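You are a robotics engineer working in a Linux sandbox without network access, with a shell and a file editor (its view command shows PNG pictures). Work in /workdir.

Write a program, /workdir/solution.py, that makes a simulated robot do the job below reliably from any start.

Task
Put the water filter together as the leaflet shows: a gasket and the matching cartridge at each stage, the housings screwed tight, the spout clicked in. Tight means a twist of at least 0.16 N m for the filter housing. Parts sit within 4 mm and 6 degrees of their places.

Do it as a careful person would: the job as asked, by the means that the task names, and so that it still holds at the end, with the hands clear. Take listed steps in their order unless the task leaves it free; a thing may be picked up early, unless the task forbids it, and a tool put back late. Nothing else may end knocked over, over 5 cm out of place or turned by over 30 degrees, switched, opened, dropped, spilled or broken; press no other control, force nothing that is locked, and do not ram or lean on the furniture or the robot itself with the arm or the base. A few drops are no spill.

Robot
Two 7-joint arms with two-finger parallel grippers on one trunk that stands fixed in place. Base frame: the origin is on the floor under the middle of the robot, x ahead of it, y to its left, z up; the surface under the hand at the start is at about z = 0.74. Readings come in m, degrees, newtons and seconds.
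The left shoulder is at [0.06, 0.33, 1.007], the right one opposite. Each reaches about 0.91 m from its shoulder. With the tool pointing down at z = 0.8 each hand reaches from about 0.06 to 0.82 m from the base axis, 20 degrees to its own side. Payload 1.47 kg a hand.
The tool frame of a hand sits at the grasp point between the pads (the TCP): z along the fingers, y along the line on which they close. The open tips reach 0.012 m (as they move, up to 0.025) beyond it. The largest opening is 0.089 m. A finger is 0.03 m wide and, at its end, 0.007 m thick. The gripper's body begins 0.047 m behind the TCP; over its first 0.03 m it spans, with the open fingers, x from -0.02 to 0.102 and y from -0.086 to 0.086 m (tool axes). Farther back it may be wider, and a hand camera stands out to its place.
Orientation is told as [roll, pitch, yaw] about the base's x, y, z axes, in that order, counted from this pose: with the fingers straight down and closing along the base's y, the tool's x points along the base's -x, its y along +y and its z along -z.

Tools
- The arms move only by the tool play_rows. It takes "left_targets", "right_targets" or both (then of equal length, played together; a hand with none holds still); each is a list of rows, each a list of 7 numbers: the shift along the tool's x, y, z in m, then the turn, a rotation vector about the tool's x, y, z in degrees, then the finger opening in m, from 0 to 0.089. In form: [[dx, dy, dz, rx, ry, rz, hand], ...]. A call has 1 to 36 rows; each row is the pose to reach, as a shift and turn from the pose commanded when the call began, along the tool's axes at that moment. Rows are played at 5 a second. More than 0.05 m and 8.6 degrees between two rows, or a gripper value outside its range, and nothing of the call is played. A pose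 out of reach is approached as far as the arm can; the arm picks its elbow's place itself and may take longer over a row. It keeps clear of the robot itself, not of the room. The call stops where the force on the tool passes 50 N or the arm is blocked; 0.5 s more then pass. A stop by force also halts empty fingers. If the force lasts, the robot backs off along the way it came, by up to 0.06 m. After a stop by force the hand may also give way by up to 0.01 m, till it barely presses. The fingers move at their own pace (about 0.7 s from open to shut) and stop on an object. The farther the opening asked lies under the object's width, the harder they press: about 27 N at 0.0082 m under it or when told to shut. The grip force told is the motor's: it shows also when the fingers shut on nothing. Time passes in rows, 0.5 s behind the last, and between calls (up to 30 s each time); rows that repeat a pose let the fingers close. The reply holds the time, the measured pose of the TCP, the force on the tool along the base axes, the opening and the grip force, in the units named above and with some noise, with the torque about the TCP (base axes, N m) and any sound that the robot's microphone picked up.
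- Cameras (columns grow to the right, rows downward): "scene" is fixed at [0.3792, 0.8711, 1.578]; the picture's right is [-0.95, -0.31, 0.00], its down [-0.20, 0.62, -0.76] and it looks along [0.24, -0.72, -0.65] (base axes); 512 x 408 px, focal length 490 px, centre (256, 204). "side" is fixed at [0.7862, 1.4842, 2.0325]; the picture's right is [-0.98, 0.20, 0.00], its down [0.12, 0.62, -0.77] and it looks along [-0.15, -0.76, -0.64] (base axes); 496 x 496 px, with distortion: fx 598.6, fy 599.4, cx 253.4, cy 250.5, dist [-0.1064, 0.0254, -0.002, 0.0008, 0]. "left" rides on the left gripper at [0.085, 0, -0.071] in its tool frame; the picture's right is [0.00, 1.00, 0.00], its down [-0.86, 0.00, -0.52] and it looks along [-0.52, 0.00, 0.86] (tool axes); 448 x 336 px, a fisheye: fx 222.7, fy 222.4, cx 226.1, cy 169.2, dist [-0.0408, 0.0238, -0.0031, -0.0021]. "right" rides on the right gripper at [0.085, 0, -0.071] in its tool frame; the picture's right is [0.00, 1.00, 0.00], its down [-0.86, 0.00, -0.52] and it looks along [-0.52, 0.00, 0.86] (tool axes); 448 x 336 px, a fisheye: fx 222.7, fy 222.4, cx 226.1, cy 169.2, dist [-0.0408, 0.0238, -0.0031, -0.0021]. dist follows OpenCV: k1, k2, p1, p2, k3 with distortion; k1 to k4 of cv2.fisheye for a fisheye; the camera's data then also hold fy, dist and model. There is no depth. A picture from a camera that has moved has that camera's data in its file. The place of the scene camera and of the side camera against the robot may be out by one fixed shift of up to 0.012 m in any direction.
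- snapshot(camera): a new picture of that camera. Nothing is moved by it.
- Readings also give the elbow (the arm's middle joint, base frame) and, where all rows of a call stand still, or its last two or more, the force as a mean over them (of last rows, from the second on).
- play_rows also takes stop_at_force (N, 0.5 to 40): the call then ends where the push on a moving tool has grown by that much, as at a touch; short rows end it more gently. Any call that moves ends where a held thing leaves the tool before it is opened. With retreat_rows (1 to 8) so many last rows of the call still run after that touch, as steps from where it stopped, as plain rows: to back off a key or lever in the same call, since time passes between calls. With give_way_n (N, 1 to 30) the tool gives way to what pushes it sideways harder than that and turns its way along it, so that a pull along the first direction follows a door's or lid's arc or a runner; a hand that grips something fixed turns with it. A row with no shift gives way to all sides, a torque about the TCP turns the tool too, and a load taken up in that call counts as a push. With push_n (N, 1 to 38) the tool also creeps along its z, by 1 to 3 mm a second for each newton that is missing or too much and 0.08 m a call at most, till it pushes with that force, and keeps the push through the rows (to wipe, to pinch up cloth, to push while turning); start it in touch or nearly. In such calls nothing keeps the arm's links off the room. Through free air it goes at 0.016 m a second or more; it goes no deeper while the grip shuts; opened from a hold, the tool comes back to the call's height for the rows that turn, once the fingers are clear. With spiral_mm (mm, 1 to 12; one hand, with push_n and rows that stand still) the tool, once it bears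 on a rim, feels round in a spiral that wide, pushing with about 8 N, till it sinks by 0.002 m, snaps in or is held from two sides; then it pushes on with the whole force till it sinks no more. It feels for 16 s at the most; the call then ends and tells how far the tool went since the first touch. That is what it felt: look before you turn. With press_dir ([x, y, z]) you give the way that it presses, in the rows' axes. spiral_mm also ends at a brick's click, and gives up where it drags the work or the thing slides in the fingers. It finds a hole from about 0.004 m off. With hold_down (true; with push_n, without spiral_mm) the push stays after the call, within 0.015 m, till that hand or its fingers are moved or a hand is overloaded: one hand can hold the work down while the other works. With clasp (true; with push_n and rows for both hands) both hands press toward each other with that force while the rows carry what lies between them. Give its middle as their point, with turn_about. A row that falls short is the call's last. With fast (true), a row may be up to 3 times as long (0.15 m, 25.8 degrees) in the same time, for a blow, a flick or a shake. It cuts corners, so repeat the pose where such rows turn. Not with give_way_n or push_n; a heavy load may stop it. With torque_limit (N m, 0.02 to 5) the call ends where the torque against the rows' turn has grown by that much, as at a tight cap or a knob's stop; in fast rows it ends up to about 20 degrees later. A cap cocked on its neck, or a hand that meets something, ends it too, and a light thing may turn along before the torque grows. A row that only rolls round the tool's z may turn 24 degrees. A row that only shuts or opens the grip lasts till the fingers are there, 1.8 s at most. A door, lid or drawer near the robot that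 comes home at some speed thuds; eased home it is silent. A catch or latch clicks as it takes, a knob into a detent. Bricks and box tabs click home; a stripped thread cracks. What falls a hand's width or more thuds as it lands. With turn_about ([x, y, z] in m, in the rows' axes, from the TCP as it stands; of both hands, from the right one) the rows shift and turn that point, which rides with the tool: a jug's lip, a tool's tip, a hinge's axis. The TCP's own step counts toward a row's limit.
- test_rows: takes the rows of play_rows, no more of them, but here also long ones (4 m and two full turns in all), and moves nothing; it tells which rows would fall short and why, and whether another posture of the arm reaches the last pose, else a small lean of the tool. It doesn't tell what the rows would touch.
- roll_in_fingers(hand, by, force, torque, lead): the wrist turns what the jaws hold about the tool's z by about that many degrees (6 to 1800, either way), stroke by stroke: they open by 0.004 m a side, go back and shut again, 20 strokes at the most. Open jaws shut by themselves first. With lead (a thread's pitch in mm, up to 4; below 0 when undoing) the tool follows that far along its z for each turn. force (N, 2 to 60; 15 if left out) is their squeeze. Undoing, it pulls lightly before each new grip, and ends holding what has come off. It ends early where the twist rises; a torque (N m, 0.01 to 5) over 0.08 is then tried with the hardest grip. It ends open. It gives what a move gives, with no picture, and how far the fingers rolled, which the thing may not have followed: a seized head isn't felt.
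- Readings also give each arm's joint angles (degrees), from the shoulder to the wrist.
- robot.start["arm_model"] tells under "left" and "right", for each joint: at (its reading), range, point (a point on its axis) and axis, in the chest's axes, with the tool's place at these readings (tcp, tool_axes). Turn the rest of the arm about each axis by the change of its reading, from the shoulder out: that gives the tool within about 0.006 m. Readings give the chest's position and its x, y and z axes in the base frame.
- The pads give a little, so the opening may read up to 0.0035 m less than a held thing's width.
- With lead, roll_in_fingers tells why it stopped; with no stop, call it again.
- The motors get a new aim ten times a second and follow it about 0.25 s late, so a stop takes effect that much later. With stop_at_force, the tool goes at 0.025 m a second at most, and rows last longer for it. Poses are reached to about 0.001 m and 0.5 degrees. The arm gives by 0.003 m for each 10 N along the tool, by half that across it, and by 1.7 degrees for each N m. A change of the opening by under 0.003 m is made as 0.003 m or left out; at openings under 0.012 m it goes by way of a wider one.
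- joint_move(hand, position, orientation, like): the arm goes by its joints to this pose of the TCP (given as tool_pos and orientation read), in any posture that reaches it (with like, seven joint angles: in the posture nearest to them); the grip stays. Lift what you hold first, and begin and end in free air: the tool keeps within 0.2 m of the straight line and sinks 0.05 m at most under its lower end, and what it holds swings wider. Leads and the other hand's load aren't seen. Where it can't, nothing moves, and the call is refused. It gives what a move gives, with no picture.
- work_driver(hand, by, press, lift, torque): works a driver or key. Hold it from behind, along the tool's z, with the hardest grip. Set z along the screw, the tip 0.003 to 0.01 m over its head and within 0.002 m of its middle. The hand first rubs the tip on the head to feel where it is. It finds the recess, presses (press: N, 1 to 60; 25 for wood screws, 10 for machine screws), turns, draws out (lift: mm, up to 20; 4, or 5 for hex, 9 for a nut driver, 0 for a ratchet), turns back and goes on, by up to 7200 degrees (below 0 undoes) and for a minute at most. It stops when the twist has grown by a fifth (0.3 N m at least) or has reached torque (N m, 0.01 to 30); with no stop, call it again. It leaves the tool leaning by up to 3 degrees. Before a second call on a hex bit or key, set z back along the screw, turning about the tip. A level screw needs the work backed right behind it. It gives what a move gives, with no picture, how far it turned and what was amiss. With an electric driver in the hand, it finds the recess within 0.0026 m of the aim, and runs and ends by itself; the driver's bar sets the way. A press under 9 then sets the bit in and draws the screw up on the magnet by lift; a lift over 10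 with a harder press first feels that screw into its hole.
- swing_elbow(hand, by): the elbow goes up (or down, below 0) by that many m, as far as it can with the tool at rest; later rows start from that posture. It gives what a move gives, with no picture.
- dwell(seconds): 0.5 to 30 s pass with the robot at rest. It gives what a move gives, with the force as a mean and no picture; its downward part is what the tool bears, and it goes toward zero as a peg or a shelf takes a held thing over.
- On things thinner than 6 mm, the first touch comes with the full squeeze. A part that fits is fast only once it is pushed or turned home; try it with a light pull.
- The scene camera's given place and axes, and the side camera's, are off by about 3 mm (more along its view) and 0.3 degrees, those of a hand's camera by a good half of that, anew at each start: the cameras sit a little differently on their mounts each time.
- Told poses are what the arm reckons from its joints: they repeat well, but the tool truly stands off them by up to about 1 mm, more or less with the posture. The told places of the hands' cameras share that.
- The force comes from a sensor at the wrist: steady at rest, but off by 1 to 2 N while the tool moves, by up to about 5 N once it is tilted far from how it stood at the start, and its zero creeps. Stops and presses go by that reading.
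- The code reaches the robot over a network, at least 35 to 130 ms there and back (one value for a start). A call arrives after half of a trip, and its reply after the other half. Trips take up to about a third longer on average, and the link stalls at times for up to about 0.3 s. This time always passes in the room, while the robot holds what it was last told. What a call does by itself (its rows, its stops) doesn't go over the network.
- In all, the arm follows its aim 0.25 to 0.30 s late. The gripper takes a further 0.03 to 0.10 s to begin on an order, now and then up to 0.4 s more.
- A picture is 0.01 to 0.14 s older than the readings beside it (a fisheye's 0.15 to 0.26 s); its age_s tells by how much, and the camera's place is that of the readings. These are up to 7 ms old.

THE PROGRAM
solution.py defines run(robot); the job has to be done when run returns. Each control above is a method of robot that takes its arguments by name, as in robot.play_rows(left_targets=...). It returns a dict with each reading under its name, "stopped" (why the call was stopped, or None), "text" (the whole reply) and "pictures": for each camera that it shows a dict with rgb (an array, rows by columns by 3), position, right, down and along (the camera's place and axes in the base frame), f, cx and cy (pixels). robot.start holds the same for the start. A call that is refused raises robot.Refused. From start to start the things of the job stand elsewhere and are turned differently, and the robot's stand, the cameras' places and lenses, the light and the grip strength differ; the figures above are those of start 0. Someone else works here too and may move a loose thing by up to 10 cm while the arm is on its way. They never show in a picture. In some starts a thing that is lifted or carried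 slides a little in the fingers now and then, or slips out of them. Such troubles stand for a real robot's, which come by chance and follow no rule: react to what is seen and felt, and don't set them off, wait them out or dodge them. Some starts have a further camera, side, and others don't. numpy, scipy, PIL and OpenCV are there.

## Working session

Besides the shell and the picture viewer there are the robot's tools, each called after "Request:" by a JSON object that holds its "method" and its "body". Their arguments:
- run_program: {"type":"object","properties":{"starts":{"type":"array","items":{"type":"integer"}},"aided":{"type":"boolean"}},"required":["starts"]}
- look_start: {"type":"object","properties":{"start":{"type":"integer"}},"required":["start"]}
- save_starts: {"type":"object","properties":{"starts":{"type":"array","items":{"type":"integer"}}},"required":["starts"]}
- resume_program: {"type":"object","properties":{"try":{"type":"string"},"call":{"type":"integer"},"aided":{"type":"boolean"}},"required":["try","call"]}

Start 0 reads:
time_s: 0.0
left_tool_pos: [0.3393, 0.6173, 1.0152]
left_orientation: [0.0, 0.0, 0.0]
left_wrist_force: [0.0, 0.0, 0.0]
left_ft_torque: [0.0, 0.0, 0.0]
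left_finger_gap: 0.0888
left_finger_force: 0.0
left_joint angles: [-42.4, -14.8, -3.1, 124.4, -0.8, 70.5, 134.9]
left_elbow: [0.0401, 0.3161, 1.304]
right_tool_pos: [0.4709, -0.1361, 0.9945]
right_orientation: [0.0, 0.0, 0.0]
right_wrist_force: [0.0, 0.0, 0.0]
right_ft_torque: [0.0, 0.0, 0.0]
right_finger_gap: 0.0888
right_finger_force: 0.0
right_joint angles: [22.5, -3.9, 2.7, 116.7, 0.3, 67.1, -154.9]
right_elbow: [0.0888, -0.315, 1.3031]
chest position: [0.0, 0.0001, 1.0071]
chest axes: [[1.0, 0.0, 0.0], [0.0, 1.0, 0.0], [0.0, 0.0, 1.0]]
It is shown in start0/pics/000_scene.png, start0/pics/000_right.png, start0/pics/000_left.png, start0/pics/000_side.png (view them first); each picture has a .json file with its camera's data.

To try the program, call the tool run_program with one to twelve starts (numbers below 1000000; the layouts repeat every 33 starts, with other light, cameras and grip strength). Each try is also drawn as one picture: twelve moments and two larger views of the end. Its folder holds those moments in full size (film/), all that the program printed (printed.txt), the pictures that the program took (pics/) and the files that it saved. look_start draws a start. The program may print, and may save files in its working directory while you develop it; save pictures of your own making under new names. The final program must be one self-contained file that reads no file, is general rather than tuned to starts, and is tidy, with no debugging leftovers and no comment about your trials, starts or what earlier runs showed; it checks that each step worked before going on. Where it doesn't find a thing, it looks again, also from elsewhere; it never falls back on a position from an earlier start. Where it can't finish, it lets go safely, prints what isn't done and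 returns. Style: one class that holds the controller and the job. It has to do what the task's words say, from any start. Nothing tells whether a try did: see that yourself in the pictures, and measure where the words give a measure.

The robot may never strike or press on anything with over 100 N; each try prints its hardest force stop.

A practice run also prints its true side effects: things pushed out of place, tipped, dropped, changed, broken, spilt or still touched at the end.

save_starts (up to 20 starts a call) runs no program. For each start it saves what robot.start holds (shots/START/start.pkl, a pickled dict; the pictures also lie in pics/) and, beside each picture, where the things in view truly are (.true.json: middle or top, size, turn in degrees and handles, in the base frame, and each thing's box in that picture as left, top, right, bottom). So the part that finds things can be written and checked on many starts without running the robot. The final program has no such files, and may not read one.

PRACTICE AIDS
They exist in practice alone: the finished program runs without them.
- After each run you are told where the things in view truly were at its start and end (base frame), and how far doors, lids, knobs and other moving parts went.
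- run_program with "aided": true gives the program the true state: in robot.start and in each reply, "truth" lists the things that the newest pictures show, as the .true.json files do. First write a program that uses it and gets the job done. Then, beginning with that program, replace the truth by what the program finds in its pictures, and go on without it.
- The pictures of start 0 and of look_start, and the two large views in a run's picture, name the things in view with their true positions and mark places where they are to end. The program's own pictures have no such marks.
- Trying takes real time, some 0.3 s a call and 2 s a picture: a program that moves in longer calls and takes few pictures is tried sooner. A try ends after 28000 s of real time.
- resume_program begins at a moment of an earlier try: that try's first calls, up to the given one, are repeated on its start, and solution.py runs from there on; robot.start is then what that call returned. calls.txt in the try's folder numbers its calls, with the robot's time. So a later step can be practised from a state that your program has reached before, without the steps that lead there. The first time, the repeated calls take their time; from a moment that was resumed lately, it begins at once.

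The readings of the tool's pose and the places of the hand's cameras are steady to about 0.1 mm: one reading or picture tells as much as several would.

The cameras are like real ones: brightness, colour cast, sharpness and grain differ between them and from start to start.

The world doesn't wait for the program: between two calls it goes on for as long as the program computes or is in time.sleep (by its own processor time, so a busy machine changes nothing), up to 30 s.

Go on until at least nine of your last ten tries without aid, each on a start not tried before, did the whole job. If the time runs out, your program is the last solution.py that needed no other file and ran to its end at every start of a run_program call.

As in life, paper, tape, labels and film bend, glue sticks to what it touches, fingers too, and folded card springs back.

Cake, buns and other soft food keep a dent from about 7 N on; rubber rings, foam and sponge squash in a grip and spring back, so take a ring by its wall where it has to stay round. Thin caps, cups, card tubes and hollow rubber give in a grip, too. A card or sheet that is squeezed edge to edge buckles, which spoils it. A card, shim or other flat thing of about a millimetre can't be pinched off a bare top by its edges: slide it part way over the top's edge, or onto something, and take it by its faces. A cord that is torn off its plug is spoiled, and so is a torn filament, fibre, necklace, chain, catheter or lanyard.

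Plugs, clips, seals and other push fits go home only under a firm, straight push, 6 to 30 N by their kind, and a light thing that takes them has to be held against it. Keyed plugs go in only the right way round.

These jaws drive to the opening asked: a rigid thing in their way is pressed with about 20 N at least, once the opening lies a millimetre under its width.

```bash
cd /workdir; ls -laR . | head -60; cat start0/pics/*.json
```

```text
.:
total 16
drwxr-xr-x  4 agent agent 4096 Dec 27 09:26 .
drwxr-xr-x 22 root  root  4096 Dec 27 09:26 ..
drwxr-xr-x  2 agent agent 4096 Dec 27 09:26 pics
drwxr-xr-x  3 agent agent 4096 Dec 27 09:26 start0

./pics:
total 8
drwxr-xr-x 2 agent agent 4096 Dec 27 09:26 .
drwxr-xr-x 4 agent agent 4096 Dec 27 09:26 ..

./start0:
total 12
drwxr-xr-x 3 agent agent 4096 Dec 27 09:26 .
drwxr-xr-x 4 agent agent 4096 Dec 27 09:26 ..
drwxr-xr-x 2 agent agent 4096 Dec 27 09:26 pics

./start0/pics:
total 1116
drwxr-xr-x 2 agent agent   4096 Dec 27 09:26 .
drwxr-xr-x 3 agent agent   4096 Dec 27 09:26 ..
-rw-r--r-- 1 agent agent    270 Jan  1  1970 000_left.json
-rw-r--r-- 1 agent agent 223065 Jan  1  1970 000_left.png
-rw-r--r-- 1 agent agent    271 Jan  1  1970 000_right.json
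-rw-r--r-- 1 agent agent 201905 Jan  1  1970 000_right.png
-rw-r--r-- 1 agent agent    196 Jan  1  1970 000_scene.json
-rw-r--r-- 1 agent agent 313190 Jan  1  1970 000_scene.png
-rw-r--r-- 1 agent agent    274 Jan  1  1970 000_side.json
-rw-r--r-- 1 agent agent 371296 Jan  1  1970 000_side.png
{"position": [0.2538, 0.618, 1.0863], "right": [-0.0005, 1.0, -0.0003], "down": [0.8558, 0.0005, 0.5173], "along": [0.5173, 0.0, -0.8558], "f": 222.7, "cx": 226.1, "cy": 169.2, "fy": 222.4, "dist": [-0.0408, 0.0238, -0.0031, -0.0021], "model": "fisheye", "age_s": 0.227}{"position": [0.3855, -0.136, 1.0643], "right": [-0.0, 1.0, 0.0004], "down": [0.8564, -0.0003, 0.5163], "along": [0.5163, 0.0003, -0.8564], "f": 222.7, "cx": 226.1, "cy": 169.2, "fy": 222.4, "dist": [-0.0408, 0.0238, -0.0031, -0.0021], "model": "fisheye", "age_s": 0.223}{"position": [0.3792, 0.8711, 1.578], "right": [-0.9505, -0.3107, 0.0], "down": [-0.2019, 0.6178, -0.7599], "along": [0.2361, -0.7223, -0.65], "f": 489.7, "cx": 256.0, "cy": 204.0, "age_s": 0.053}{"position": [0.7862, 1.4842, 2.0325], "right": [-0.9808, 0.1953, 0.0], "down": [0.124, 0.623, -0.7723], "along": [-0.1508, -0.7574, -0.6353], "f": 598.6, "cx": 253.4, "cy": 250.5, "fy": 599.4, "dist": [-0.1064, 0.0254, -0.002, 0.0008, 0], "model": "radial", "age_s": 0.036}
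```

View /workdir/start0/pics/000_scene.png

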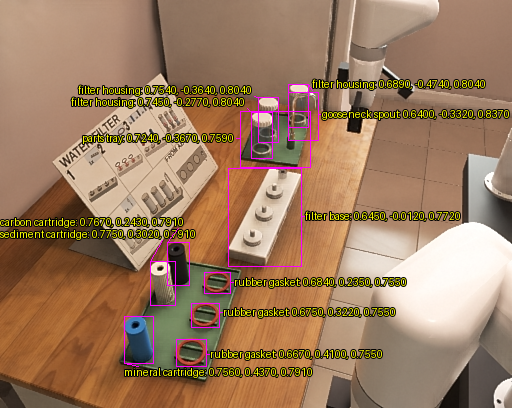

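View /workdir/start0/pics/000_right.png

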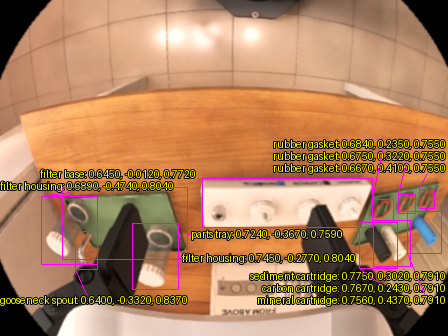

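View /workdir/start0/pics/000_left.png

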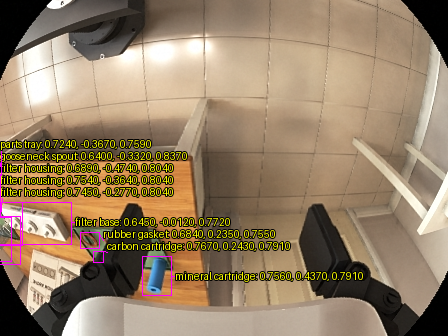

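View /workdir/start0/pics/000_side.png

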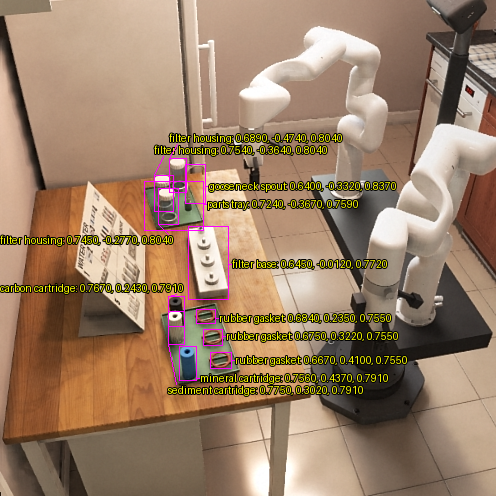

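Request:
{"method": "save_starts", "body": {"starts": [0,1,2,3,4,5,6,7,8,9,10,11,12,13,14,15,16,17,18,19]}}

```text
shots/0: start.pkl, pics/000_scene.true.json, pics/000_right.true.json, pics/000_left.true.json, pics/000_side.true.json
shots/1: start.pkl, pics/000_scene.true.json, pics/000_right.true.json, pics/000_left.true.json, pics/000_side.true.json
shots/2: start.pkl, pics/000_scene.true.json, pics/000_right.true.json, pics/000_left.true.json, pics/000_side.true.json
shots/3: start.pkl, pics/000_scene.true.json, pics/000_right.true.json, pics/000_left.true.json, pics/000_side.true.json
shots/4: start.pkl, pics/000_scene.true.json, pics/000_right.true.json, pics/000_left.true.json, pics/000_side.true.json
shots/5: start.pkl, pics/000_scene.true.json, pics/000_right.true.json, pics/000_left.true.json, pics/000_side.true.json
shots/6: start.pkl, pics/000_scene.true.json, pics/000_right.true.json, pics/000_left.true.json, pics/000_side.true.json
shots/7: start.pkl, pics/000_scene.true.json, pics/000_right.true.json, pics/000_left.true.json, pics/000_side.true.json
shots/8: start.pkl, pics/000_scene.true.json, pics/000_right.true.json, pics/000_left.true.json, pics/000_side.true.json
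shots/9: start.pkl, pics/000_scene.true.json, pics/000_right.true.json, pics/000_left.true.json, pics/000_side.true.json
shots/10: start.pkl, pics/000_scene.true.json, pics/000_right.true.json, pics/000_left.true.json, pics/000_side.true.json
shots/11: start.pkl, pics/000_scene.true.json, pics/000_right.true.json, pics/000_left.true.json, pics/000_side.true.json
shots/12: start.pkl, pics/000_scene.true.json, pics/000_right.true.json, pics/000_left.true.json, pics/000_side.true.json
shots/13: start.pkl, pics/000_scene.true.json, pics/000_right.true.json, pics/000_left.true.json, pics/000_side.true.json
shots/14: start.pkl, pics/000_scene.true.json, pics/000_right.true.json, pics/000_left.true.json, pics/000_side.true.json
shots/15: start.pkl, pics/000_scene.true.json, pics/000_right.true.json, pics/000_left.true.json, pics/000_side.true.json
shots/16: start.pkl, pics/000_scene.true.json, pics/000_right.true.json, pics/000_left.true.json, pics/000_side.true.json
shots/17: start.pkl, pics/000_scene.true.json, pics/000_right.true.json, pics/000_left.true.json, pics/000_side.true.json
shots/18: start.pkl, pics/000_scene.true.json, pics/000_right.true.json, pics/000_left.true.json, pics/000_side.true.json
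shots/19: start.pkl, pics/000_scene.true.json, pics/000_right.true.json, pics/000_left.true.json, pics/000_side.true.json
```

```bash
cd /workdir; ls -R shots | head -40; nproc; free -g; python3 -c "import cv2, numpy, scipy; print(cv2.__version__, numpy.__version__, scipy.__version__)"; python3 --version; pip list 2>/dev/null
```

```text
shots:
0
1
10
11
12
13
14
15
16
17
18
19
2
3
4
5
6
7
8
9

shots/0:
pics
start.pkl

shots/0/pics:
000_left.json
000_left.png
000_left.true.json
000_right.json
000_right.png
000_right.true.json
000_scene.json
000_scene.png
000_scene.true.json
000_side.json
000_side.png
000_side.true.json

2
               total        used        free      shared  buff/cache   available
Mem:               3           0           3           0           0           3
Swap:              0           0           0
4.12.0 2.3.5 1.16.1
Python 3.13.15
```

```bash
cd /workdir; cat shots/0/pics/000_scene.true.json; echo; python3 -c "
import pickle
s=pickle.load(open('shots/0/start.pkl','rb'))
for k,v in s.items():
    if k=='pictures':
        for c,p in v.items(): print(c,{a:(b.shape if hasattr(b,'shape') and b.ndim>1 else b) for a,b in p.items()})
    else: print(k,':',v)
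"
```

```text
{"time_s": 0.0, "things": [{"name": "rubber gasket", "centre": [0.667, 0.41, 0.755], "size": [0.055, 0.055, 0.004], "yaw": -85.0, "tilt": 0, "foot_top_z": [0.753, 0.757], "box": [176, 339, 206, 366]}, {"name": "sediment cartridge", "centre": [0.775, 0.302, 0.791], "size": [0.035, 0.035, 0.095], "yaw": 160.0, "tilt": 0, "foot_top_z": [0.744, 0.839], "box": [150, 261, 175, 305]}, {"name": "rubber gasket", "centre": [0.675, 0.322, 0.755], "size": [0.055, 0.055, 0.004], "yaw": -85.0, "tilt": 0, "foot_top_z": [0.753, 0.757], "box": [191, 303, 219, 327]}, {"name": "carbon cartridge", "centre": [0.767, 0.243, 0.791], "size": [0.035, 0.035, 0.095], "yaw": -85.0, "tilt": 0, "foot_top_z": [0.744, 0.839], "box": [167, 242, 189, 285]}, {"name": "rubber gasket", "centre": [0.684, 0.235, 0.755], "size": [0.055, 0.055, 0.004], "yaw": -85.0, "tilt": 0, "foot_top_z": [0.753, 0.757], "box": [204, 272, 230, 293]}, {"name": "mineral cartridge", "centre": [0.756, 0.437, 0.791], "size": [0.035, 0.035, 0.095], "yaw": -18.0, "tilt": 0, "foot_top_z": [0.744, 0.839], "box": [124, 316, 153, 363]}, {"name": "filter housing", "centre": [0.745, -0.277, 0.804], "size": [0.058, 0.058, 0.121], "yaw": -84.0, "tilt": 0, "foot_top_z": [0.744, 0.865], "box": [251, 112, 272, 158]}, {"name": "filter housing", "centre": [0.754, -0.364, 0.804], "size": [0.058, 0.058, 0.121], "yaw": -84.0, "tilt": 0, "foot_top_z": [0.744, 0.865], "box": [258, 97, 278, 142]}, {"name": "filter housing", "centre": [0.689, -0.474, 0.804], "size": [0.058, 0.058, 0.121], "yaw": -34.0, "tilt": 0, "foot_top_z": [0.744, 0.865], "box": [288, 84, 308, 127]}, {"name": "gooseneck spout", "centre": [0.64, -0.332, 0.837], "size": [0.018, 0.074, 0.187], "yaw": -84.0, "tilt": 2, "foot_top_z": [0.743, 0.932], "box": [288, 92, 318,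 140]}, {"name": "filter base", "centre": [0.645, -0.012, 0.772], "size": [0.325, 0.09, 0.065], "yaw": -90.0, "tilt": 0, "foot_top_z": [0.74, 0.805], "box": [228, 168, 301, 266]}, {"name": "parts tray", "centre": [0.724, -0.367, 0.759], "size": [0.27, 0.17, 0.038], "yaw": -84.0, "tilt": 0, "foot_top_z": [0.74, 0.778], "box": [240, 111, 310, 167]}]}
stopped : None
text : time_s: 0.0
left_tool_pos: [0.3393, 0.6173, 1.0152]
left_orientation: [0.0, 0.0, 0.0]
left_wrist_force: [0.0, 0.0, 0.0]
left_ft_torque: [0.0, 0.0, 0.0]
left_finger_gap: 0.0888
left_finger_force: 0.0
left_joint angles: [-42.4, -14.8, -3.1, 124.4, -0.8, 70.5, 134.9]
left_elbow: [0.0401, 0.3161, 1.304]
right_tool_pos: [0.4709, -0.1361, 0.9945]
right_orientation: [0.0, 0.0, 0.0]
right_wrist_force: [0.0, 0.0, 0.0]
right_ft_torque: [0.0, 0.0, 0.0]
right_finger_gap: 0.0888
right_finger_force: 0.0
right_joint angles: [22.5, -3.9, 2.7, 116.7, 0.3, 67.1, -154.9]
right_elbow: [0.0888, -0.315, 1.3031]
chest position: [0.0, 0.0001, 1.0071]
chest axes: [[1.0, 0.0, 0.0], [0.0, 1.0, 0.0], [0.0, 0.0, 1.0]]
time_s : 0.0
left_tool_pos : [0.3393, 0.6173, 1.0152]
left_orientation : [0.0, 0.0, 0.0]
left_wrist_force : [0.0, 0.0, 0.0]
left_ft_torque : [0.0, 0.0, 0.0]
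left_finger_gap : 0.0888
left_finger_force : 0.0
left_joint angles : [-42.4, -14.8, -3.1, 124.4, -0.8, 70.5, 134.9]
left_elbow : [0.0401, 0.3161, 1.304]
right_tool_pos : [0.4709, -0.1361, 0.9945]
right_orientation : [0.0, 0.0, 0.0]
right_wrist_force : [0.0, 0.0, 0.0]
right_ft_torque : [0.0, 0.0, 0.0]
right_finger_gap : 0.0888
right_finger_force : 0.0
right_joint angles : [22.5, -3.9, 2.7, 116.7, 0.3, 67.1, -154.9]
right_elbow : [0.0888, -0.315, 1.3031]
chest position : [0.0, 0.0001, 1.0071]
chest axes : [[1.0, 0.0, 0.0], [0.0, 1.0, 0.0], [0.0, 0.0, 1.0]]
scene {'position': array([0.3792, 0.8711, 1.578 ]), 'right': array([-0.9505, -0.3107,  0.    ]), 'down': array([-0.2019,  0.6178, -0.7599]), 'along': array([ 0.2361, -0.7223, -0.65  ]), 'f': 489.7, 'cx': 256.0, 'cy': 204.0, 'age_s': 0.053, 'rgb': (408, 512, 3)}
right {'position': array([ 0.3855, -0.136 ,  1.0643]), 'right': array([-0.e+00,  1.e+00,  4.e-04]), 'down': array([ 8.564e-01, -3.000e-04,  5.163e-01]), 'along': array([ 5.163e-01,  3.000e-04, -8.564e-01]), 'f': 222.7, 'cx': 226.1, 'cy': 169.2, 'fy': 222.4, 'dist': array([-0.0408,  0.0238, -0.0031, -0.0021]), 'model': 'fisheye', 'age_s': 0.223, 'rgb': (336, 448, 3)}
left {'position': array([0.2538, 0.618 , 1.0863]), 'right': array([-5.e-04,  1.e+00, -3.e-04]), 'down': array([8.558e-01, 5.000e-04, 5.173e-01]), 'along': array([ 0.5173,  0.    , -0.8558]), 'f': 222.7, 'cx': 226.1, 'cy': 169.2, 'fy': 222.4, 'dist': array([-0.0408,  0.0238, -0.0031, -0.0021]), 'model': 'fisheye', 'age_s': 0.227, 'rgb': (336, 448, 3)}
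side {'position': array([0.7862, 1.4842, 2.0325]), 'right': array([-0.9808,  0.1953,  0.    ]), 'down': array([ 0.124 ,  0.623 , -0.7723]), 'along': array([-0.1508, -0.7574, -0.6353]), 'f': 598.6, 'cx': 253.4, 'cy': 250.5, 'fy': 599.4, 'dist': array([-0.1064,  0.0254, -0.002 ,  0.0008,  0.    ]), 'model': 'radial', 'age_s': 0.036, 'rgb': (496, 496, 3)}
arm_model : {'left': {'at': [-42.37, -14.84, -3.09, 124.36, -0.84, 70.46, 134.91], 'range': [[-175.0, 175.0], [-116.0, 118.0], [-175.0, 175.0], [-3.0, 181.0], [-175.0, 175.0], [-95.0, 178.0], [-175.0, 175.0]], 'point': [[0.06, 0.33, 0.0], [0.06, 0.33, 0.0], [0.0046, 0.2794, 0.2832], [0.0401, 0.3157, 0.2967], [0.2855, 0.5634, 0.2551], [0.2855, 0.5634, 0.2551], [0.3392, 0.6172, 0.1581]], 'axis': [[0.0, 0.0, -1.0], [-0.6739, 0.7388, 0.0], [0.1892, 0.1726, -0.9666], [-0.7114, 0.7026, -0.0138], [-0.6655, -0.6673, 0.3344], [-0.7081, 0.7062, 0.0], [0.0, 0.0, 1.0]], 'slides': [False, False, False, False, False, False, False], 'tcp': [0.3392, 0.6172, 0.0083], 'tool_axes': [[-1.0, 0.0002, 0.0], [0.0002, 1.0, 0.0], [0.0, 0.0, -1.0]]}, 'right': {'at': [22.48, -3.88, 2.7, 116.73, 0.26, 67.14, -154.88], 'range': [[-175.0, 175.0], [-116.0, 118.0], [-175.0, 175.0], [-3.0, 181.0], [-175.0, 175.0], [-95.0, 178.0], [-175.0, 175.0]], 'point': [[0.06, -0.33, 0.0], [0.06, -0.33, 0.0], [0.0417, -0.3376, 0.2923], [0.0891, -0.3153, 0.2959], [0.402, -0.1684, 0.2343], [0.402, -0.1684, 0.2343], [0.4708, -0.1361, 0.1373]], 'axis': [[0.0, 0.0, 1.0], [-0.3823, 0.924, 0.0], [-0.0626, -0.0259, 0.9977], [-0.4254, 0.905, -0.0032], [0.8345, 0.3909, -0.3884], [-0.4238, 0.9058, 0.0009], [-0.0003, 0.0009, -1.0]], 'slides': [False, False, False, False, False, False, False], 'tcp': [0.4708, -0.136, -0.0125], 'tool_axes': [[-1.0, 0.0008, 0.0003], [0.0008, 1.0, 0.0009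], [-0.0003, 0.0009, -1.0]]}}
```

Request:
{"method": "save_starts", "body": {"starts": [20,21,22,23,24,25,26,27,28,29,30,31,32]}}

```text
shots/20: start.pkl, pics/000_scene.true.json, pics/000_right.true.json, pics/000_left.true.json, pics/000_side.true.json
shots/21: start.pkl, pics/000_scene.true.json, pics/000_right.true.json, pics/000_left.true.json, pics/000_side.true.json
shots/22: start.pkl, pics/000_scene.true.json, pics/000_right.true.json, pics/000_left.true.json, pics/000_side.true.json
shots/23: start.pkl, pics/000_scene.true.json, pics/000_right.true.json, pics/000_left.true.json, pics/000_side.true.json
shots/24: start.pkl, pics/000_scene.true.json, pics/000_right.true.json, pics/000_left.true.json, pics/000_side.true.json
shots/25: start.pkl, pics/000_scene.true.json, pics/000_right.true.json, pics/000_left.true.json, pics/000_side.true.json
shots/26: start.pkl, pics/000_scene.true.json, pics/000_right.true.json, pics/000_left.true.json, pics/000_side.true.json
shots/27: start.pkl, pics/000_scene.true.json, pics/000_right.true.json, pics/000_left.true.json, pics/000_side.true.json
shots/28: start.pkl, pics/000_scene.true.json, pics/000_right.true.json, pics/000_left.true.json, pics/000_side.true.json
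shots/29: start.pkl, pics/000_scene.true.json, pics/000_right.true.json, pics/000_left.true.json, pics/000_side.true.json
shots/30: start.pkl, pics/000_scene.true.json, pics/000_right.true.json, pics/000_left.true.json, pics/000_side.true.json
shots/31: start.pkl, pics/000_scene.true.json, pics/000_right.true.json, pics/000_left.true.json, pics/000_side.true.json
shots/32: start.pkl, pics/000_scene.true.json, pics/000_right.true.json, pics/000_left.true.json, pics/000_side.true.json
```

```bash
cd /workdir; mkdir -p dev view; cat > dev/mont.py <<'E'
import pickle, numpy as np, cv2, sys
def load(i): return pickle.load(open(f'/workdir/shots/{i}/start.pkl','rb'))
for name,ids in (('a',range(0,12)),('b',range(12,24)),('c',range(24,33))):
    ims=[]
    for i in ids:
        s=load(i); im=s['pictures']['scene']['rgb'][:,:,::-1].copy()
        im=cv2.resize(im,(512,408))
        cv2.putText(im,str(i),(5,25),0,0.8,(0,255,255),2); ims.append(im)
    while len(ims)%4: ims.append(np.zeros_like(ims[0]))
    cv2.imwrite(f'/workdir/view/scene_{name}.png',np.vstack([np.hstack(ims[k:k+4]) for k in range(0,len(ims),4)]))
E
python3 dev/mont.py
python3 - <<'E'
import pickle,json,glob
for i in range(33):
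    s=pickle.load(open(f'/workdir/shots/{i}/start.pkl','rb'))
    th={}
    for f in glob.glob(f'/workdir/shots/{i}/pics/*.true.json'):
        for t in json.load(open(f))['things']:
            th[(t['name'],tuple(t['centre']))]=t
    print('==',i,list(s['pictures']), 'L',s['left_tool_pos'],s['left_orientation'],'R',s['right_tool_pos'],s['right_orientation'],s['chest position'], 'cam',s['pictures']['scene']['position'],s['pictures']['scene']['rgb'].shape)
    if i<8:
      for k in sorted(th):
        t=th[k]; print('   ',t['name'],t['centre'],t['size'],t['yaw'],t['tilt'],t['foot_top_z'])
E
```

```text
== 0 ['scene', 'right', 'left', 'side'] L [0.3393, 0.6173, 1.0152] [0.0, 0.0, 0.0] R [0.4709, -0.1361, 0.9945] [0.0, 0.0, 0.0] [0.0, 0.0001, 1.0071] cam [0.3792 0.8711 1.578 ] (408, 512, 3)
    carbon cartridge [0.767, 0.243, 0.791] [0.035, 0.035, 0.095] -85.0 0 [0.744, 0.839]
    filter base [0.645, -0.012, 0.772] [0.325, 0.09, 0.065] -90.0 0 [0.74, 0.805]
    filter housing [0.689, -0.474, 0.804] [0.058, 0.058, 0.121] -34.0 0 [0.744, 0.865]
    filter housing [0.745, -0.277, 0.804] [0.058, 0.058, 0.121] -84.0 0 [0.744, 0.865]
    filter housing [0.754, -0.364, 0.804] [0.058, 0.058, 0.121] -84.0 0 [0.744, 0.865]
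    gooseneck spout [0.64, -0.332, 0.837] [0.018, 0.074, 0.187] -84.0 2 [0.743, 0.932]
    mineral cartridge [0.756, 0.437, 0.791] [0.035, 0.035, 0.095] -18.0 0 [0.744, 0.839]
    parts tray [0.724, -0.367, 0.759] [0.27, 0.17, 0.038] -84.0 0 [0.74, 0.778]
    rubber gasket [0.667, 0.41, 0.755] [0.055, 0.055, 0.004] -85.0 0 [0.753, 0.757]
    rubber gasket [0.675, 0.322, 0.755] [0.055, 0.055, 0.004] -85.0 0 [0.753, 0.757]
    rubber gasket [0.684, 0.235, 0.755] [0.055, 0.055, 0.004] -85.0 0 [0.753, 0.757]
    sediment cartridge [0.775, 0.302, 0.791] [0.035, 0.035, 0.095] 160.0 0 [0.744, 0.839]
== 1 ['scene', 'right', 'left', 'side'] L [0.3249, 0.6299, 1.02] [-0.1, 0.0, 0.1] R [0.4529, -0.0958, 1.0177] [0.0, 0.0, -0.1] [-0.0001, 0.0001, 1.0071] cam [ 0.4232 -0.5129  1.7886] (408, 512, 3)
    carbon cartridge [0.731, 0.268, 0.791] [0.035, 0.035, 0.095] 43.0 0 [0.744, 0.839]
    filter base [0.645, -0.012, 0.772] [0.325, 0.09, 0.065] -90.0 0 [0.74, 0.805]
    filter housing [0.714, -0.245, 0.773] [0.058, 0.058, 0.121] 3.0 90 [0.743, 0.802]
    filter housing [0.743, -0.346, 0.804] [0.058, 0.058, 0.121] -83.0 0 [0.744, 0.865]
    filter housing [0.767, -0.431, 0.804] [0.058, 0.058, 0.121] -106.0 0 [0.744, 0.865]
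    gooseneck spout [0.628, -0.316, 0.837] [0.018, 0.074, 0.187] -83.0 2 [0.743, 0.932]
    mineral cartridge [0.75, 0.397, 0.791] [0.035, 0.035, 0.095] 179.0 0 [0.744, 0.839]
    rubber gasket [0.66, 0.45, 0.755] [0.055, 0.055, 0.004] -88.0 0 [0.753, 0.757]
    rubber gasket [0.663, 0.362, 0.755] [0.055, 0.055, 0.004] -88.0 0 [0.753, 0.757]
    rubber gasket [0.666, 0.274, 0.755] [0.055, 0.055, 0.004] -88.0 0 [0.753, 0.757]
    sediment cartridge [0.759, 0.333, 0.791] [0.035, 0.035, 0.095] -121.0 0 [0.744, 0.839]
== 2 ['scene', 'right', 'left', 'side'] L [0.4425, 0.3094, 1.028] [0.0, 0.0, -0.1] R [0.3871, -0.0587, 1.0578] [0.0, 0.0, 0.0] [-0.0001, -0.0004, 1.007] cam [ 0.2045 -0.6769  1.8538] (408, 512, 3)
    carbon cartridge [0.756, 0.309, 0.791] [0.035, 0.035, 0.095] 96.0 0 [0.744, 0.839]
    filter base [0.645, 0.088, 0.772] [0.325, 0.09, 0.065] -90.0 0 [0.74, 0.805]
    filter housing [0.735, -0.14, 0.804] [0.058, 0.058, 0.121] -100.0 0 [0.744, 0.865]
    filter housing [0.74, -0.331, 0.804] [0.058, 0.058, 0.121] -86.0 0 [0.744, 0.865]
    filter housing [0.758, -0.235, 0.773] [0.058, 0.058, 0.121] -96.0 90 [0.743, 0.802]
    gooseneck spout [0.621, -0.206, 0.837] [0.018, 0.074, 0.187] -86.0 2 [0.743, 0.932]
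    mineral cartridge [0.748, 0.493, 0.791] [0.035, 0.035, 0.095] -90.0 0 [0.744, 0.839]
    parts tray [0.707, 0.405, 0.746] [0.27, 0.17, 0.013] -90.0 0 [0.74, 0.753]
    rubber gasket [0.664, 0.493, 0.755] [0.055, 0.055, 0.004] -90.0 0 [0.753, 0.757]
    rubber gasket [0.665, 0.317, 0.755] [0.055, 0.055, 0.004] -90.0 0 [0.753, 0.757]
    rubber gasket [0.665, 0.405, 0.755] [0.055, 0.055, 0.004] -90.0 0 [0.753, 0.757]
    sediment cartridge [0.73, 0.384, 0.791] [0.035, 0.035, 0.095] 170.0 0 [0.744, 0.839]
== 3 ['scene', 'right', 'left', 'side'] L [0.2915, 0.6561, 1.0026] [-0.1, 0.1, 0.0] R [0.4593, -0.0546, 1.0227] [0.1, 0.0, 0.0] [0.0002, -0.0001, 1.0072] cam [0.2683 0.869  1.5983] (408, 512, 3)
    carbon cartridge [0.718, 0.367, 0.791] [0.035, 0.035, 0.095] -11.0 0 [0.744, 0.839]
    filter base [0.645, 0.088, 0.772] [0.325, 0.09, 0.065] -90.0 0 [0.74, 0.805]
    filter housing [0.675, -0.325, 0.773] [0.058, 0.058, 0.121] -100.0 90 [0.743, 0.802]
    filter housing [0.753, -0.286, 0.804] [0.058, 0.058, 0.121] -96.0 0 [0.744, 0.865]
    filter housing [0.763, -0.199, 0.804] [0.058, 0.058, 0.121] -96.0 0 [0.744, 0.865]
    gooseneck spout [0.648, -0.231, 0.837] [0.018, 0.074, 0.187] -96.0 2 [0.743, 0.932]
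    mineral cartridge [0.731, 0.538, 0.791] [0.035, 0.035, 0.095] -92.0 0 [0.744, 0.839]
    parts tray [0.723, -0.283, 0.759] [0.27, 0.17, 0.038] -96.0 0 [0.74, 0.778]
    rubber gasket [0.645, 0.51, 0.755] [0.055, 0.055, 0.004] -86.0 0 [0.753, 0.757]
    rubber gasket [0.652, 0.423, 0.755] [0.055, 0.055, 0.004] -86.0 0 [0.753, 0.757]
    rubber gasket [0.658, 0.335, 0.755] [0.055, 0.055, 0.004] -86.0 0 [0.753, 0.757]
    sediment cartridge [0.736, 0.429, 0.791] [0.035, 0.035, 0.095] -86.0 0 [0.744, 0.839]
== 4 ['scene', 'right', 'left', 'side'] L [0.2926, 0.656, 1.0016] [0.0, 0.0, 0.0] R [0.3898, -0.0433, 1.0795] [0.1, -0.1, -0.1] [-0.0001, 0.0002, 1.0071] cam [0.086  0.5188 1.7668] (408, 512, 3)
    carbon cartridge [0.744, 0.348, 0.791] [0.035, 0.035, 0.095] -90.0 0 [0.744, 0.839]
    filter base [0.645, 0.088, 0.772] [0.325, 0.09, 0.065] -90.0 0 [0.74, 0.805]
    filter housing [0.711, -0.371, 0.773] [0.058, 0.058, 0.121] 172.0 90 [0.743, 0.802]
    filter housing [0.747, -0.278, 0.804] [0.058, 0.058, 0.121] -94.0 0 [0.744, 0.865]
    filter housing [0.753, -0.19, 0.804] [0.058, 0.058, 0.121] -94.0 0 [0.744, 0.865]
    gooseneck spout [0.64, -0.225, 0.837] [0.018, 0.074, 0.187] -94.0 2 [0.743, 0.932]
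    mineral cartridge [0.731, 0.508, 0.791] [0.035, 0.035, 0.095] -5.0 0 [0.744, 0.839]
    rubber gasket [0.66, 0.348, 0.755] [0.055, 0.055, 0.004] -90.0 0 [0.753, 0.757]
    rubber gasket [0.66, 0.436, 0.755] [0.055, 0.055, 0.004] -90.0 0 [0.753, 0.757]
    rubber gasket [0.661, 0.524, 0.755] [0.055, 0.055, 0.004] -90.0 0 [0.753, 0.757]
    sediment cartridge [0.744, 0.436, 0.791] [0.035, 0.035, 0.095] -90.0 0 [0.744, 0.839]
== 5 ['scene', 'right', 'left', 'side'] L [0.4389, 0.2643, 1.015] [-0.2, -0.1, -0.1] R [0.4392, -0.1456, 1.0093] [0.0, 0.1, -0.1] [0.0, -0.0001, 1.0071] cam [0.402  0.5437 1.6516] (408, 512, 3)
    carbon cartridge [0.725, 0.206, 0.791] [0.035, 0.035, 0.095] -81.0 0 [0.744, 0.839]
    filter base [0.645, -0.012, 0.772] [0.325, 0.09, 0.065] -90.0 0 [0.74, 0.805]
    filter housing [0.708, -0.434, 0.773] [0.058, 0.058, 0.121] -15.0 89 [0.743, 0.802]
    filter housing [0.757, -0.376, 0.804] [0.058, 0.058, 0.121] -107.0 0 [0.744, 0.865]
    filter housing [0.795, -0.295, 0.804] [0.058, 0.058, 0.121] -37.0 0 [0.744, 0.865]
    gooseneck spout [0.655, -0.296, 0.837] [0.018, 0.074, 0.187] -107.0 2 [0.743, 0.932]
    mineral cartridge [0.752, 0.38, 0.791] [0.035, 0.035, 0.095] 39.0 0 [0.744, 0.839]
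    parts tray [0.705, 0.316, 0.746] [0.27, 0.17, 0.013] -90.0 0 [0.74, 0.753]
    parts tray [0.718, -0.362, 0.759] [0.27, 0.17, 0.038] -107.0 0 [0.74, 0.778]
    rubber gasket [0.663, 0.228, 0.755] [0.055, 0.055, 0.004] -90.0 0 [0.753, 0.757]
    rubber gasket [0.663, 0.316, 0.755] [0.055, 0.055, 0.004] -90.0 0 [0.753, 0.757]
    rubber gasket [0.663, 0.404, 0.755] [0.055, 0.055, 0.004] -90.0 0 [0.753, 0.757]
    sediment cartridge [0.736, 0.312, 0.791] [0.035, 0.035, 0.095] -135.0 0 [0.744, 0.839]
== 6 ['scene', 'right', 'left', 'side'] L [0.3366, 0.6195, 1.0857] [0.0, 0.0, 0.1] R [0.3791, -0.1001, 1.0665] [0.1, -0.1, 0.0] [-0.0001, 0.0002, 1.007] cam [0.364  0.6635 1.785 ] (408, 512, 3)
    carbon cartridge [0.766, 0.228, 0.791] [0.035, 0.035, 0.095] -92.0 0 [0.744, 0.839]
    filter base [0.645, -0.012, 0.772] [0.325, 0.09, 0.065] -90.0 0 [0.74, 0.805]
    filter housing [0.743, -0.44, 0.804] [0.058, 0.058, 0.121] -96.0 0 [0.744, 0.865]
    filter housing [0.76, -0.264, 0.804] [0.058, 0.058, 0.121] -96.0 0 [0.744, 0.865]
    filter housing [0.769, -0.361, 0.804] [0.058, 0.058, 0.121] -74.0 0 [0.744, 0.865]
    gooseneck spout [0.646, -0.298, 0.837] [0.018, 0.074, 0.187] -95.0 2 [0.743, 0.932]
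    mineral cartridge [0.772, 0.404, 0.791] [0.035, 0.035, 0.095] -92.0 0 [0.744, 0.839]
    rubber gasket [0.682, 0.23, 0.755] [0.055, 0.055, 0.004] -92.0 0 [0.753, 0.757]
    rubber gasket [0.685, 0.318, 0.755] [0.055, 0.055, 0.004] -92.0 0 [0.753, 0.757]
    rubber gasket [0.688, 0.406, 0.755] [0.055, 0.055, 0.004] -92.0 0 [0.753, 0.757]
    sediment cartridge [0.769, 0.316, 0.791] [0.035, 0.035, 0.095] -92.0 0 [0.744, 0.839]
== 7 ['scene', 'right', 'left', 'side'] L [0.3355, 0.6204, 1.0358] [0.0, 0.0, 0.0] R [0.373, -0.118, 1.086] [-0.1, -0.1, 0.1] [0.0001, 0.0001, 1.007] cam [ 0.2812 -0.7552  2.0415] (408, 512, 3)
    carbon cartridge [0.76, 0.254, 0.791] [0.035, 0.035, 0.095] 135.0 0 [0.744, 0.839]
    filter base [0.645, -0.012, 0.772] [0.325, 0.09, 0.065] -90.0 0 [0.74, 0.805]
    filter housing [0.75, -0.355, 0.804] [0.058, 0.058, 0.121] -79.0 0 [0.744, 0.865]
    filter housing [0.754, -0.256, 0.804] [0.058, 0.058, 0.121] -67.0 0 [0.744, 0.865]
    filter housing [0.789, -0.451, 0.804] [0.058, 0.058, 0.121] 117.0 0 [0.744, 0.865]
    gooseneck spout [0.634, -0.332, 0.837] [0.018, 0.074, 0.187] -79.0 2 [0.743, 0.932]
    mineral cartridge [0.73, 0.395, 0.791] [0.035, 0.035, 0.095] -126.0 0 [0.744, 0.839]
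    rubber gasket [0.653, 0.238, 0.755] [0.055, 0.055, 0.004] -94.0 0 [0.753, 0.757]
    rubber gasket [0.659, 0.325, 0.755] [0.055, 0.055, 0.004] -94.0 0 [0.753, 0.757]
    rubber gasket [0.665, 0.413, 0.755] [0.055, 0.055, 0.004] -94.0 0 [0.753, 0.757]
    sediment cartridge [0.743, 0.319, 0.791] [0.035, 0.035, 0.095] -94.0 0 [0.744, 0.839]
== 8 ['scene', 'right', 'left', 'side'] L [0.29, 0.6583, 1.0702] [0.0, 0.1, 0.2] R [0.4032, -0.5362, 1.0563] [0.0, 0.0, 0.1] [0.0, 0.0, 1.0071] cam [0.2643 1.2135 1.78  ] (408, 512, 3)
== 9 ['scene', 'right', 'left', 'side'] L [0.4817, 0.3449, 1.0176] [0.0, 0.0, 0.2] R [0.3879, -0.5599, 1.1234] [0.0, 0.0, 0.0] [-0.0002, -0.0001, 1.007] cam [ 0.3844 -0.6489  1.7497] (408, 512, 3)
== 10 ['scene', 'right', 'left', 'side'] L [0.3328, 0.6235, 1.0714] [0.2, -0.1, 0.1] R [0.372, -0.5808, 1.0341] [0.1, 0.0, 0.0] [-0.0, -0.0002, 1.0071] cam [0.2962 0.8279 1.6334] (408, 512, 3)
== 11 ['scene', 'right', 'left', 'side'] L [0.3086, 0.6439, 1.0804] [0.0, 0.0, 0.0] R [0.3911, -0.5556, 1.1425] [0.0, 0.0, 0.0] [0.0001, 0.0, 1.0069] cam [ 0.1741 -0.4464  1.8575] (408, 512, 3)
== 12 ['scene', 'right', 'left', 'side'] L [0.3516, 0.604, 1.0029] [0.0, 0.0, -0.1] R [0.4379, -0.15, 1.0439] [-0.2, 0.0, -0.1] [0.0001, 0.0001, 1.007] cam [0.2834 0.9609 1.9489] (408, 512, 3)
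== 13 ['scene', 'right', 'left', 'side'] L [0.3339, 0.622, 1.0946] [0.0, 0.0, 0.0] R [0.4466, -0.1225, 1.0398] [0.0, 0.0, 0.0] [-0.0001, 0.0, 1.0071] cam [ 0.3459 -0.6548  1.6612] (408, 512, 3)
== 14 ['scene', 'right', 'left', 'side'] L [0.3346, 0.6213, 1.0373] [0.1, 0.0, -0.1] R [0.3701, -0.5836, 1.0105] [0.0, 0.1, 0.0] [0.0, -0.0002, 1.007] cam [0.027  0.821  2.0022] (408, 512, 3)
== 15 ['scene', 'right', 'left', 'side'] L [0.2937, 0.6552, 1.1005] [0.0, 0.0, 0.0] R [0.4009, -0.5401, 1.1233] [0.0, 0.0, 0.0] [0.0001, -0.0002, 1.0072] cam [ 0.0293 -0.6864  2.0813] (408, 512, 3)
== 16 ['scene', 'right', 'left', 'side'] L [0.394, 0.2439, 1.0846] [0.0, 0.1, 0.2] R [0.3879, -0.5602, 1.0643] [0.0, 0.0, 0.0] [-0.0001, 0.0001, 1.007] cam [0.4114 0.764  1.5375] (408, 512, 3)
== 17 ['scene', 'right', 'left', 'side'] L [0.4934, 0.2039, 0.9935] [0.0, 0.0, 0.1] R [0.3283, -0.6278, 1.0453] [-0.1, 0.0, 0.1] [0.0001, -0.0, 1.0071] cam [ 0.1129 -0.6503  1.6498] (408, 512, 3)
== 18 ['scene', 'right', 'left', 'side'] L [0.4467, 0.6717, 1.0408] [0.0, 0.0, 0.0] R [0.3454, -0.6111, 0.9934] [0.1, 0.0, -0.1] [-0.0001, -0.0, 1.0072] cam [ 0.3557 -0.7438  1.7196] (408, 512, 3)
== 19 ['scene', 'right', 'left', 'side'] L [0.3163, 0.6374, 1.0601] [0.0, 0.0, 0.1] R [0.4524, -0.0982, 1.0249] [0.0, 0.0, 0.1] [0.0001, 0.0, 1.007] cam [1.0079 0.9107 1.4677] (408, 512, 3)
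== 20 ['scene', 'right', 'left', 'side'] L [0.4601, 0.1952, 0.9967] [0.0, 0.1, 0.1] R [0.4821, -0.1168, 1.0036] [0.0, -0.1, -0.1] [-0.0001, -0.0001, 1.0071] cam [0.4107 0.5392 1.6513] (408, 512, 3)
== 21 ['scene', 'right', 'left', 'side'] L [0.3377, 0.6186, 1.0781] [0.0, 0.0, 0.1] R [0.4402, -0.1428, 1.0358] [0.0, 0.0, 0.0] [0.0, -0.0001, 1.007] cam [0.3569 0.9027 1.5524] (408, 512, 3)
== 22 ['scene', 'right', 'left', 'side'] L [0.3364, 0.6194, 1.0576] [-0.1, 0.0, 0.1] R [0.3683, -0.5862, 1.0985] [-0.1, 0.1, 0.0] [-0.0001, -0.0, 1.0071] cam [ 0.3646 -0.7649  1.6798] (408, 512, 3)
== 23 ['scene', 'right', 'left', 'side'] L [0.412, 0.2116, 1.0548] [0.0, 0.0, 0.1] R [0.3661, -0.5884, 0.9924] [0.0, 0.0, 0.0] [-0.0, -0.0002, 1.007] cam [0.3873 0.4821 1.7343] (408, 512, 3)
== 24 ['scene', 'right', 'left', 'side'] L [0.3261, 0.6293, 1.0051] [-0.1, -0.2, 0.1] R [0.3776, -0.5742, 1.0517] [0.0, 0.0, 0.0] [-0.0001, 0.0, 1.0068] cam [ 0.2283 -0.5381  1.8036] (408, 512, 3)
== 25 ['scene', 'right', 'left', 'side'] L [0.4211, 0.1915, 1.0305] [-0.1, 0.0, 0.1] R [0.4379, -0.1509, 1.066] [0.0, -0.1, 0.0] [0.0001, -0.0, 1.0069] cam [0.2212 0.6696 1.9565] (408, 512, 3)
== 26 ['scene', 'right', 'left', 'side'] L [0.341, 0.6154, 1.0215] [0.0, 0.0, 0.0] R [0.3725, -0.1215, 1.0781] [0.0, 0.1, 0.0] [0.0, -0.0, 1.007] cam [ 0.508  -0.6176  1.7443] (408, 512, 3)
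== 27 ['scene', 'right', 'left', 'side'] L [0.3308, 0.6244, 1.0508] [0.0, 0.0, 0.0] R [0.3728, -0.5796, 1.0839] [0.0, 0.0, -0.1] [-0.0001, 0.0002, 1.0069] cam [0.4155 0.9008 1.579 ] (408, 512, 3)
== 28 ['scene', 'right', 'left', 'side'] L [0.3343, 0.622, 1.0415] [0.0, 0.0, 0.0] R [0.3706, -0.5832, 1.0052] [0.0, 0.0, 0.1] [-0.0002, 0.0, 1.007] cam [ 0.205  -0.7249  1.6474] (408, 512, 3)
== 29 ['scene', 'right', 'left', 'side'] L [0.4623, 0.2678, 1.0211] [0.0, -0.1, 0.0] R [0.4446, -0.1278, 1.0046] [0.0, 0.0, 0.1] [-0.0001, -0.0, 1.0071] cam [0.4504 0.7359 1.4739] (408, 512, 3)
== 30 ['scene', 'right', 'left', 'side'] L [0.4497, 0.2879, 1.0295] [0.0, 0.0, 0.1] R [0.4299, -0.1708, 1.029] [0.0, 0.0, 0.0] [-0.0, 0.0001, 1.007] cam [0.0445 0.7587 1.8282] (408, 512, 3)
== 31 ['scene', 'right', 'left', 'side'] L [0.4614, 0.6547, 1.0294] [0.0, 0.0, 0.1] R [0.3327, -0.6232, 1.0629] [0.0, 0.1, 0.0] [-0.0001, 0.0001, 1.007] cam [1.1000e-03 6.5300e-01 2.1424e+00] (408, 512, 3)
== 32 ['scene', 'right', 'left', 'side'] L [0.4424, 0.6767, 0.9961] [0.0, 0.0, 0.1] R [0.3491, -0.607, 1.0358] [-0.1, -0.1, 0.1] [-0.0, 0.0001, 1.007] cam [-0.0331 -0.4309  1.7476] (408, 512, 3)
```

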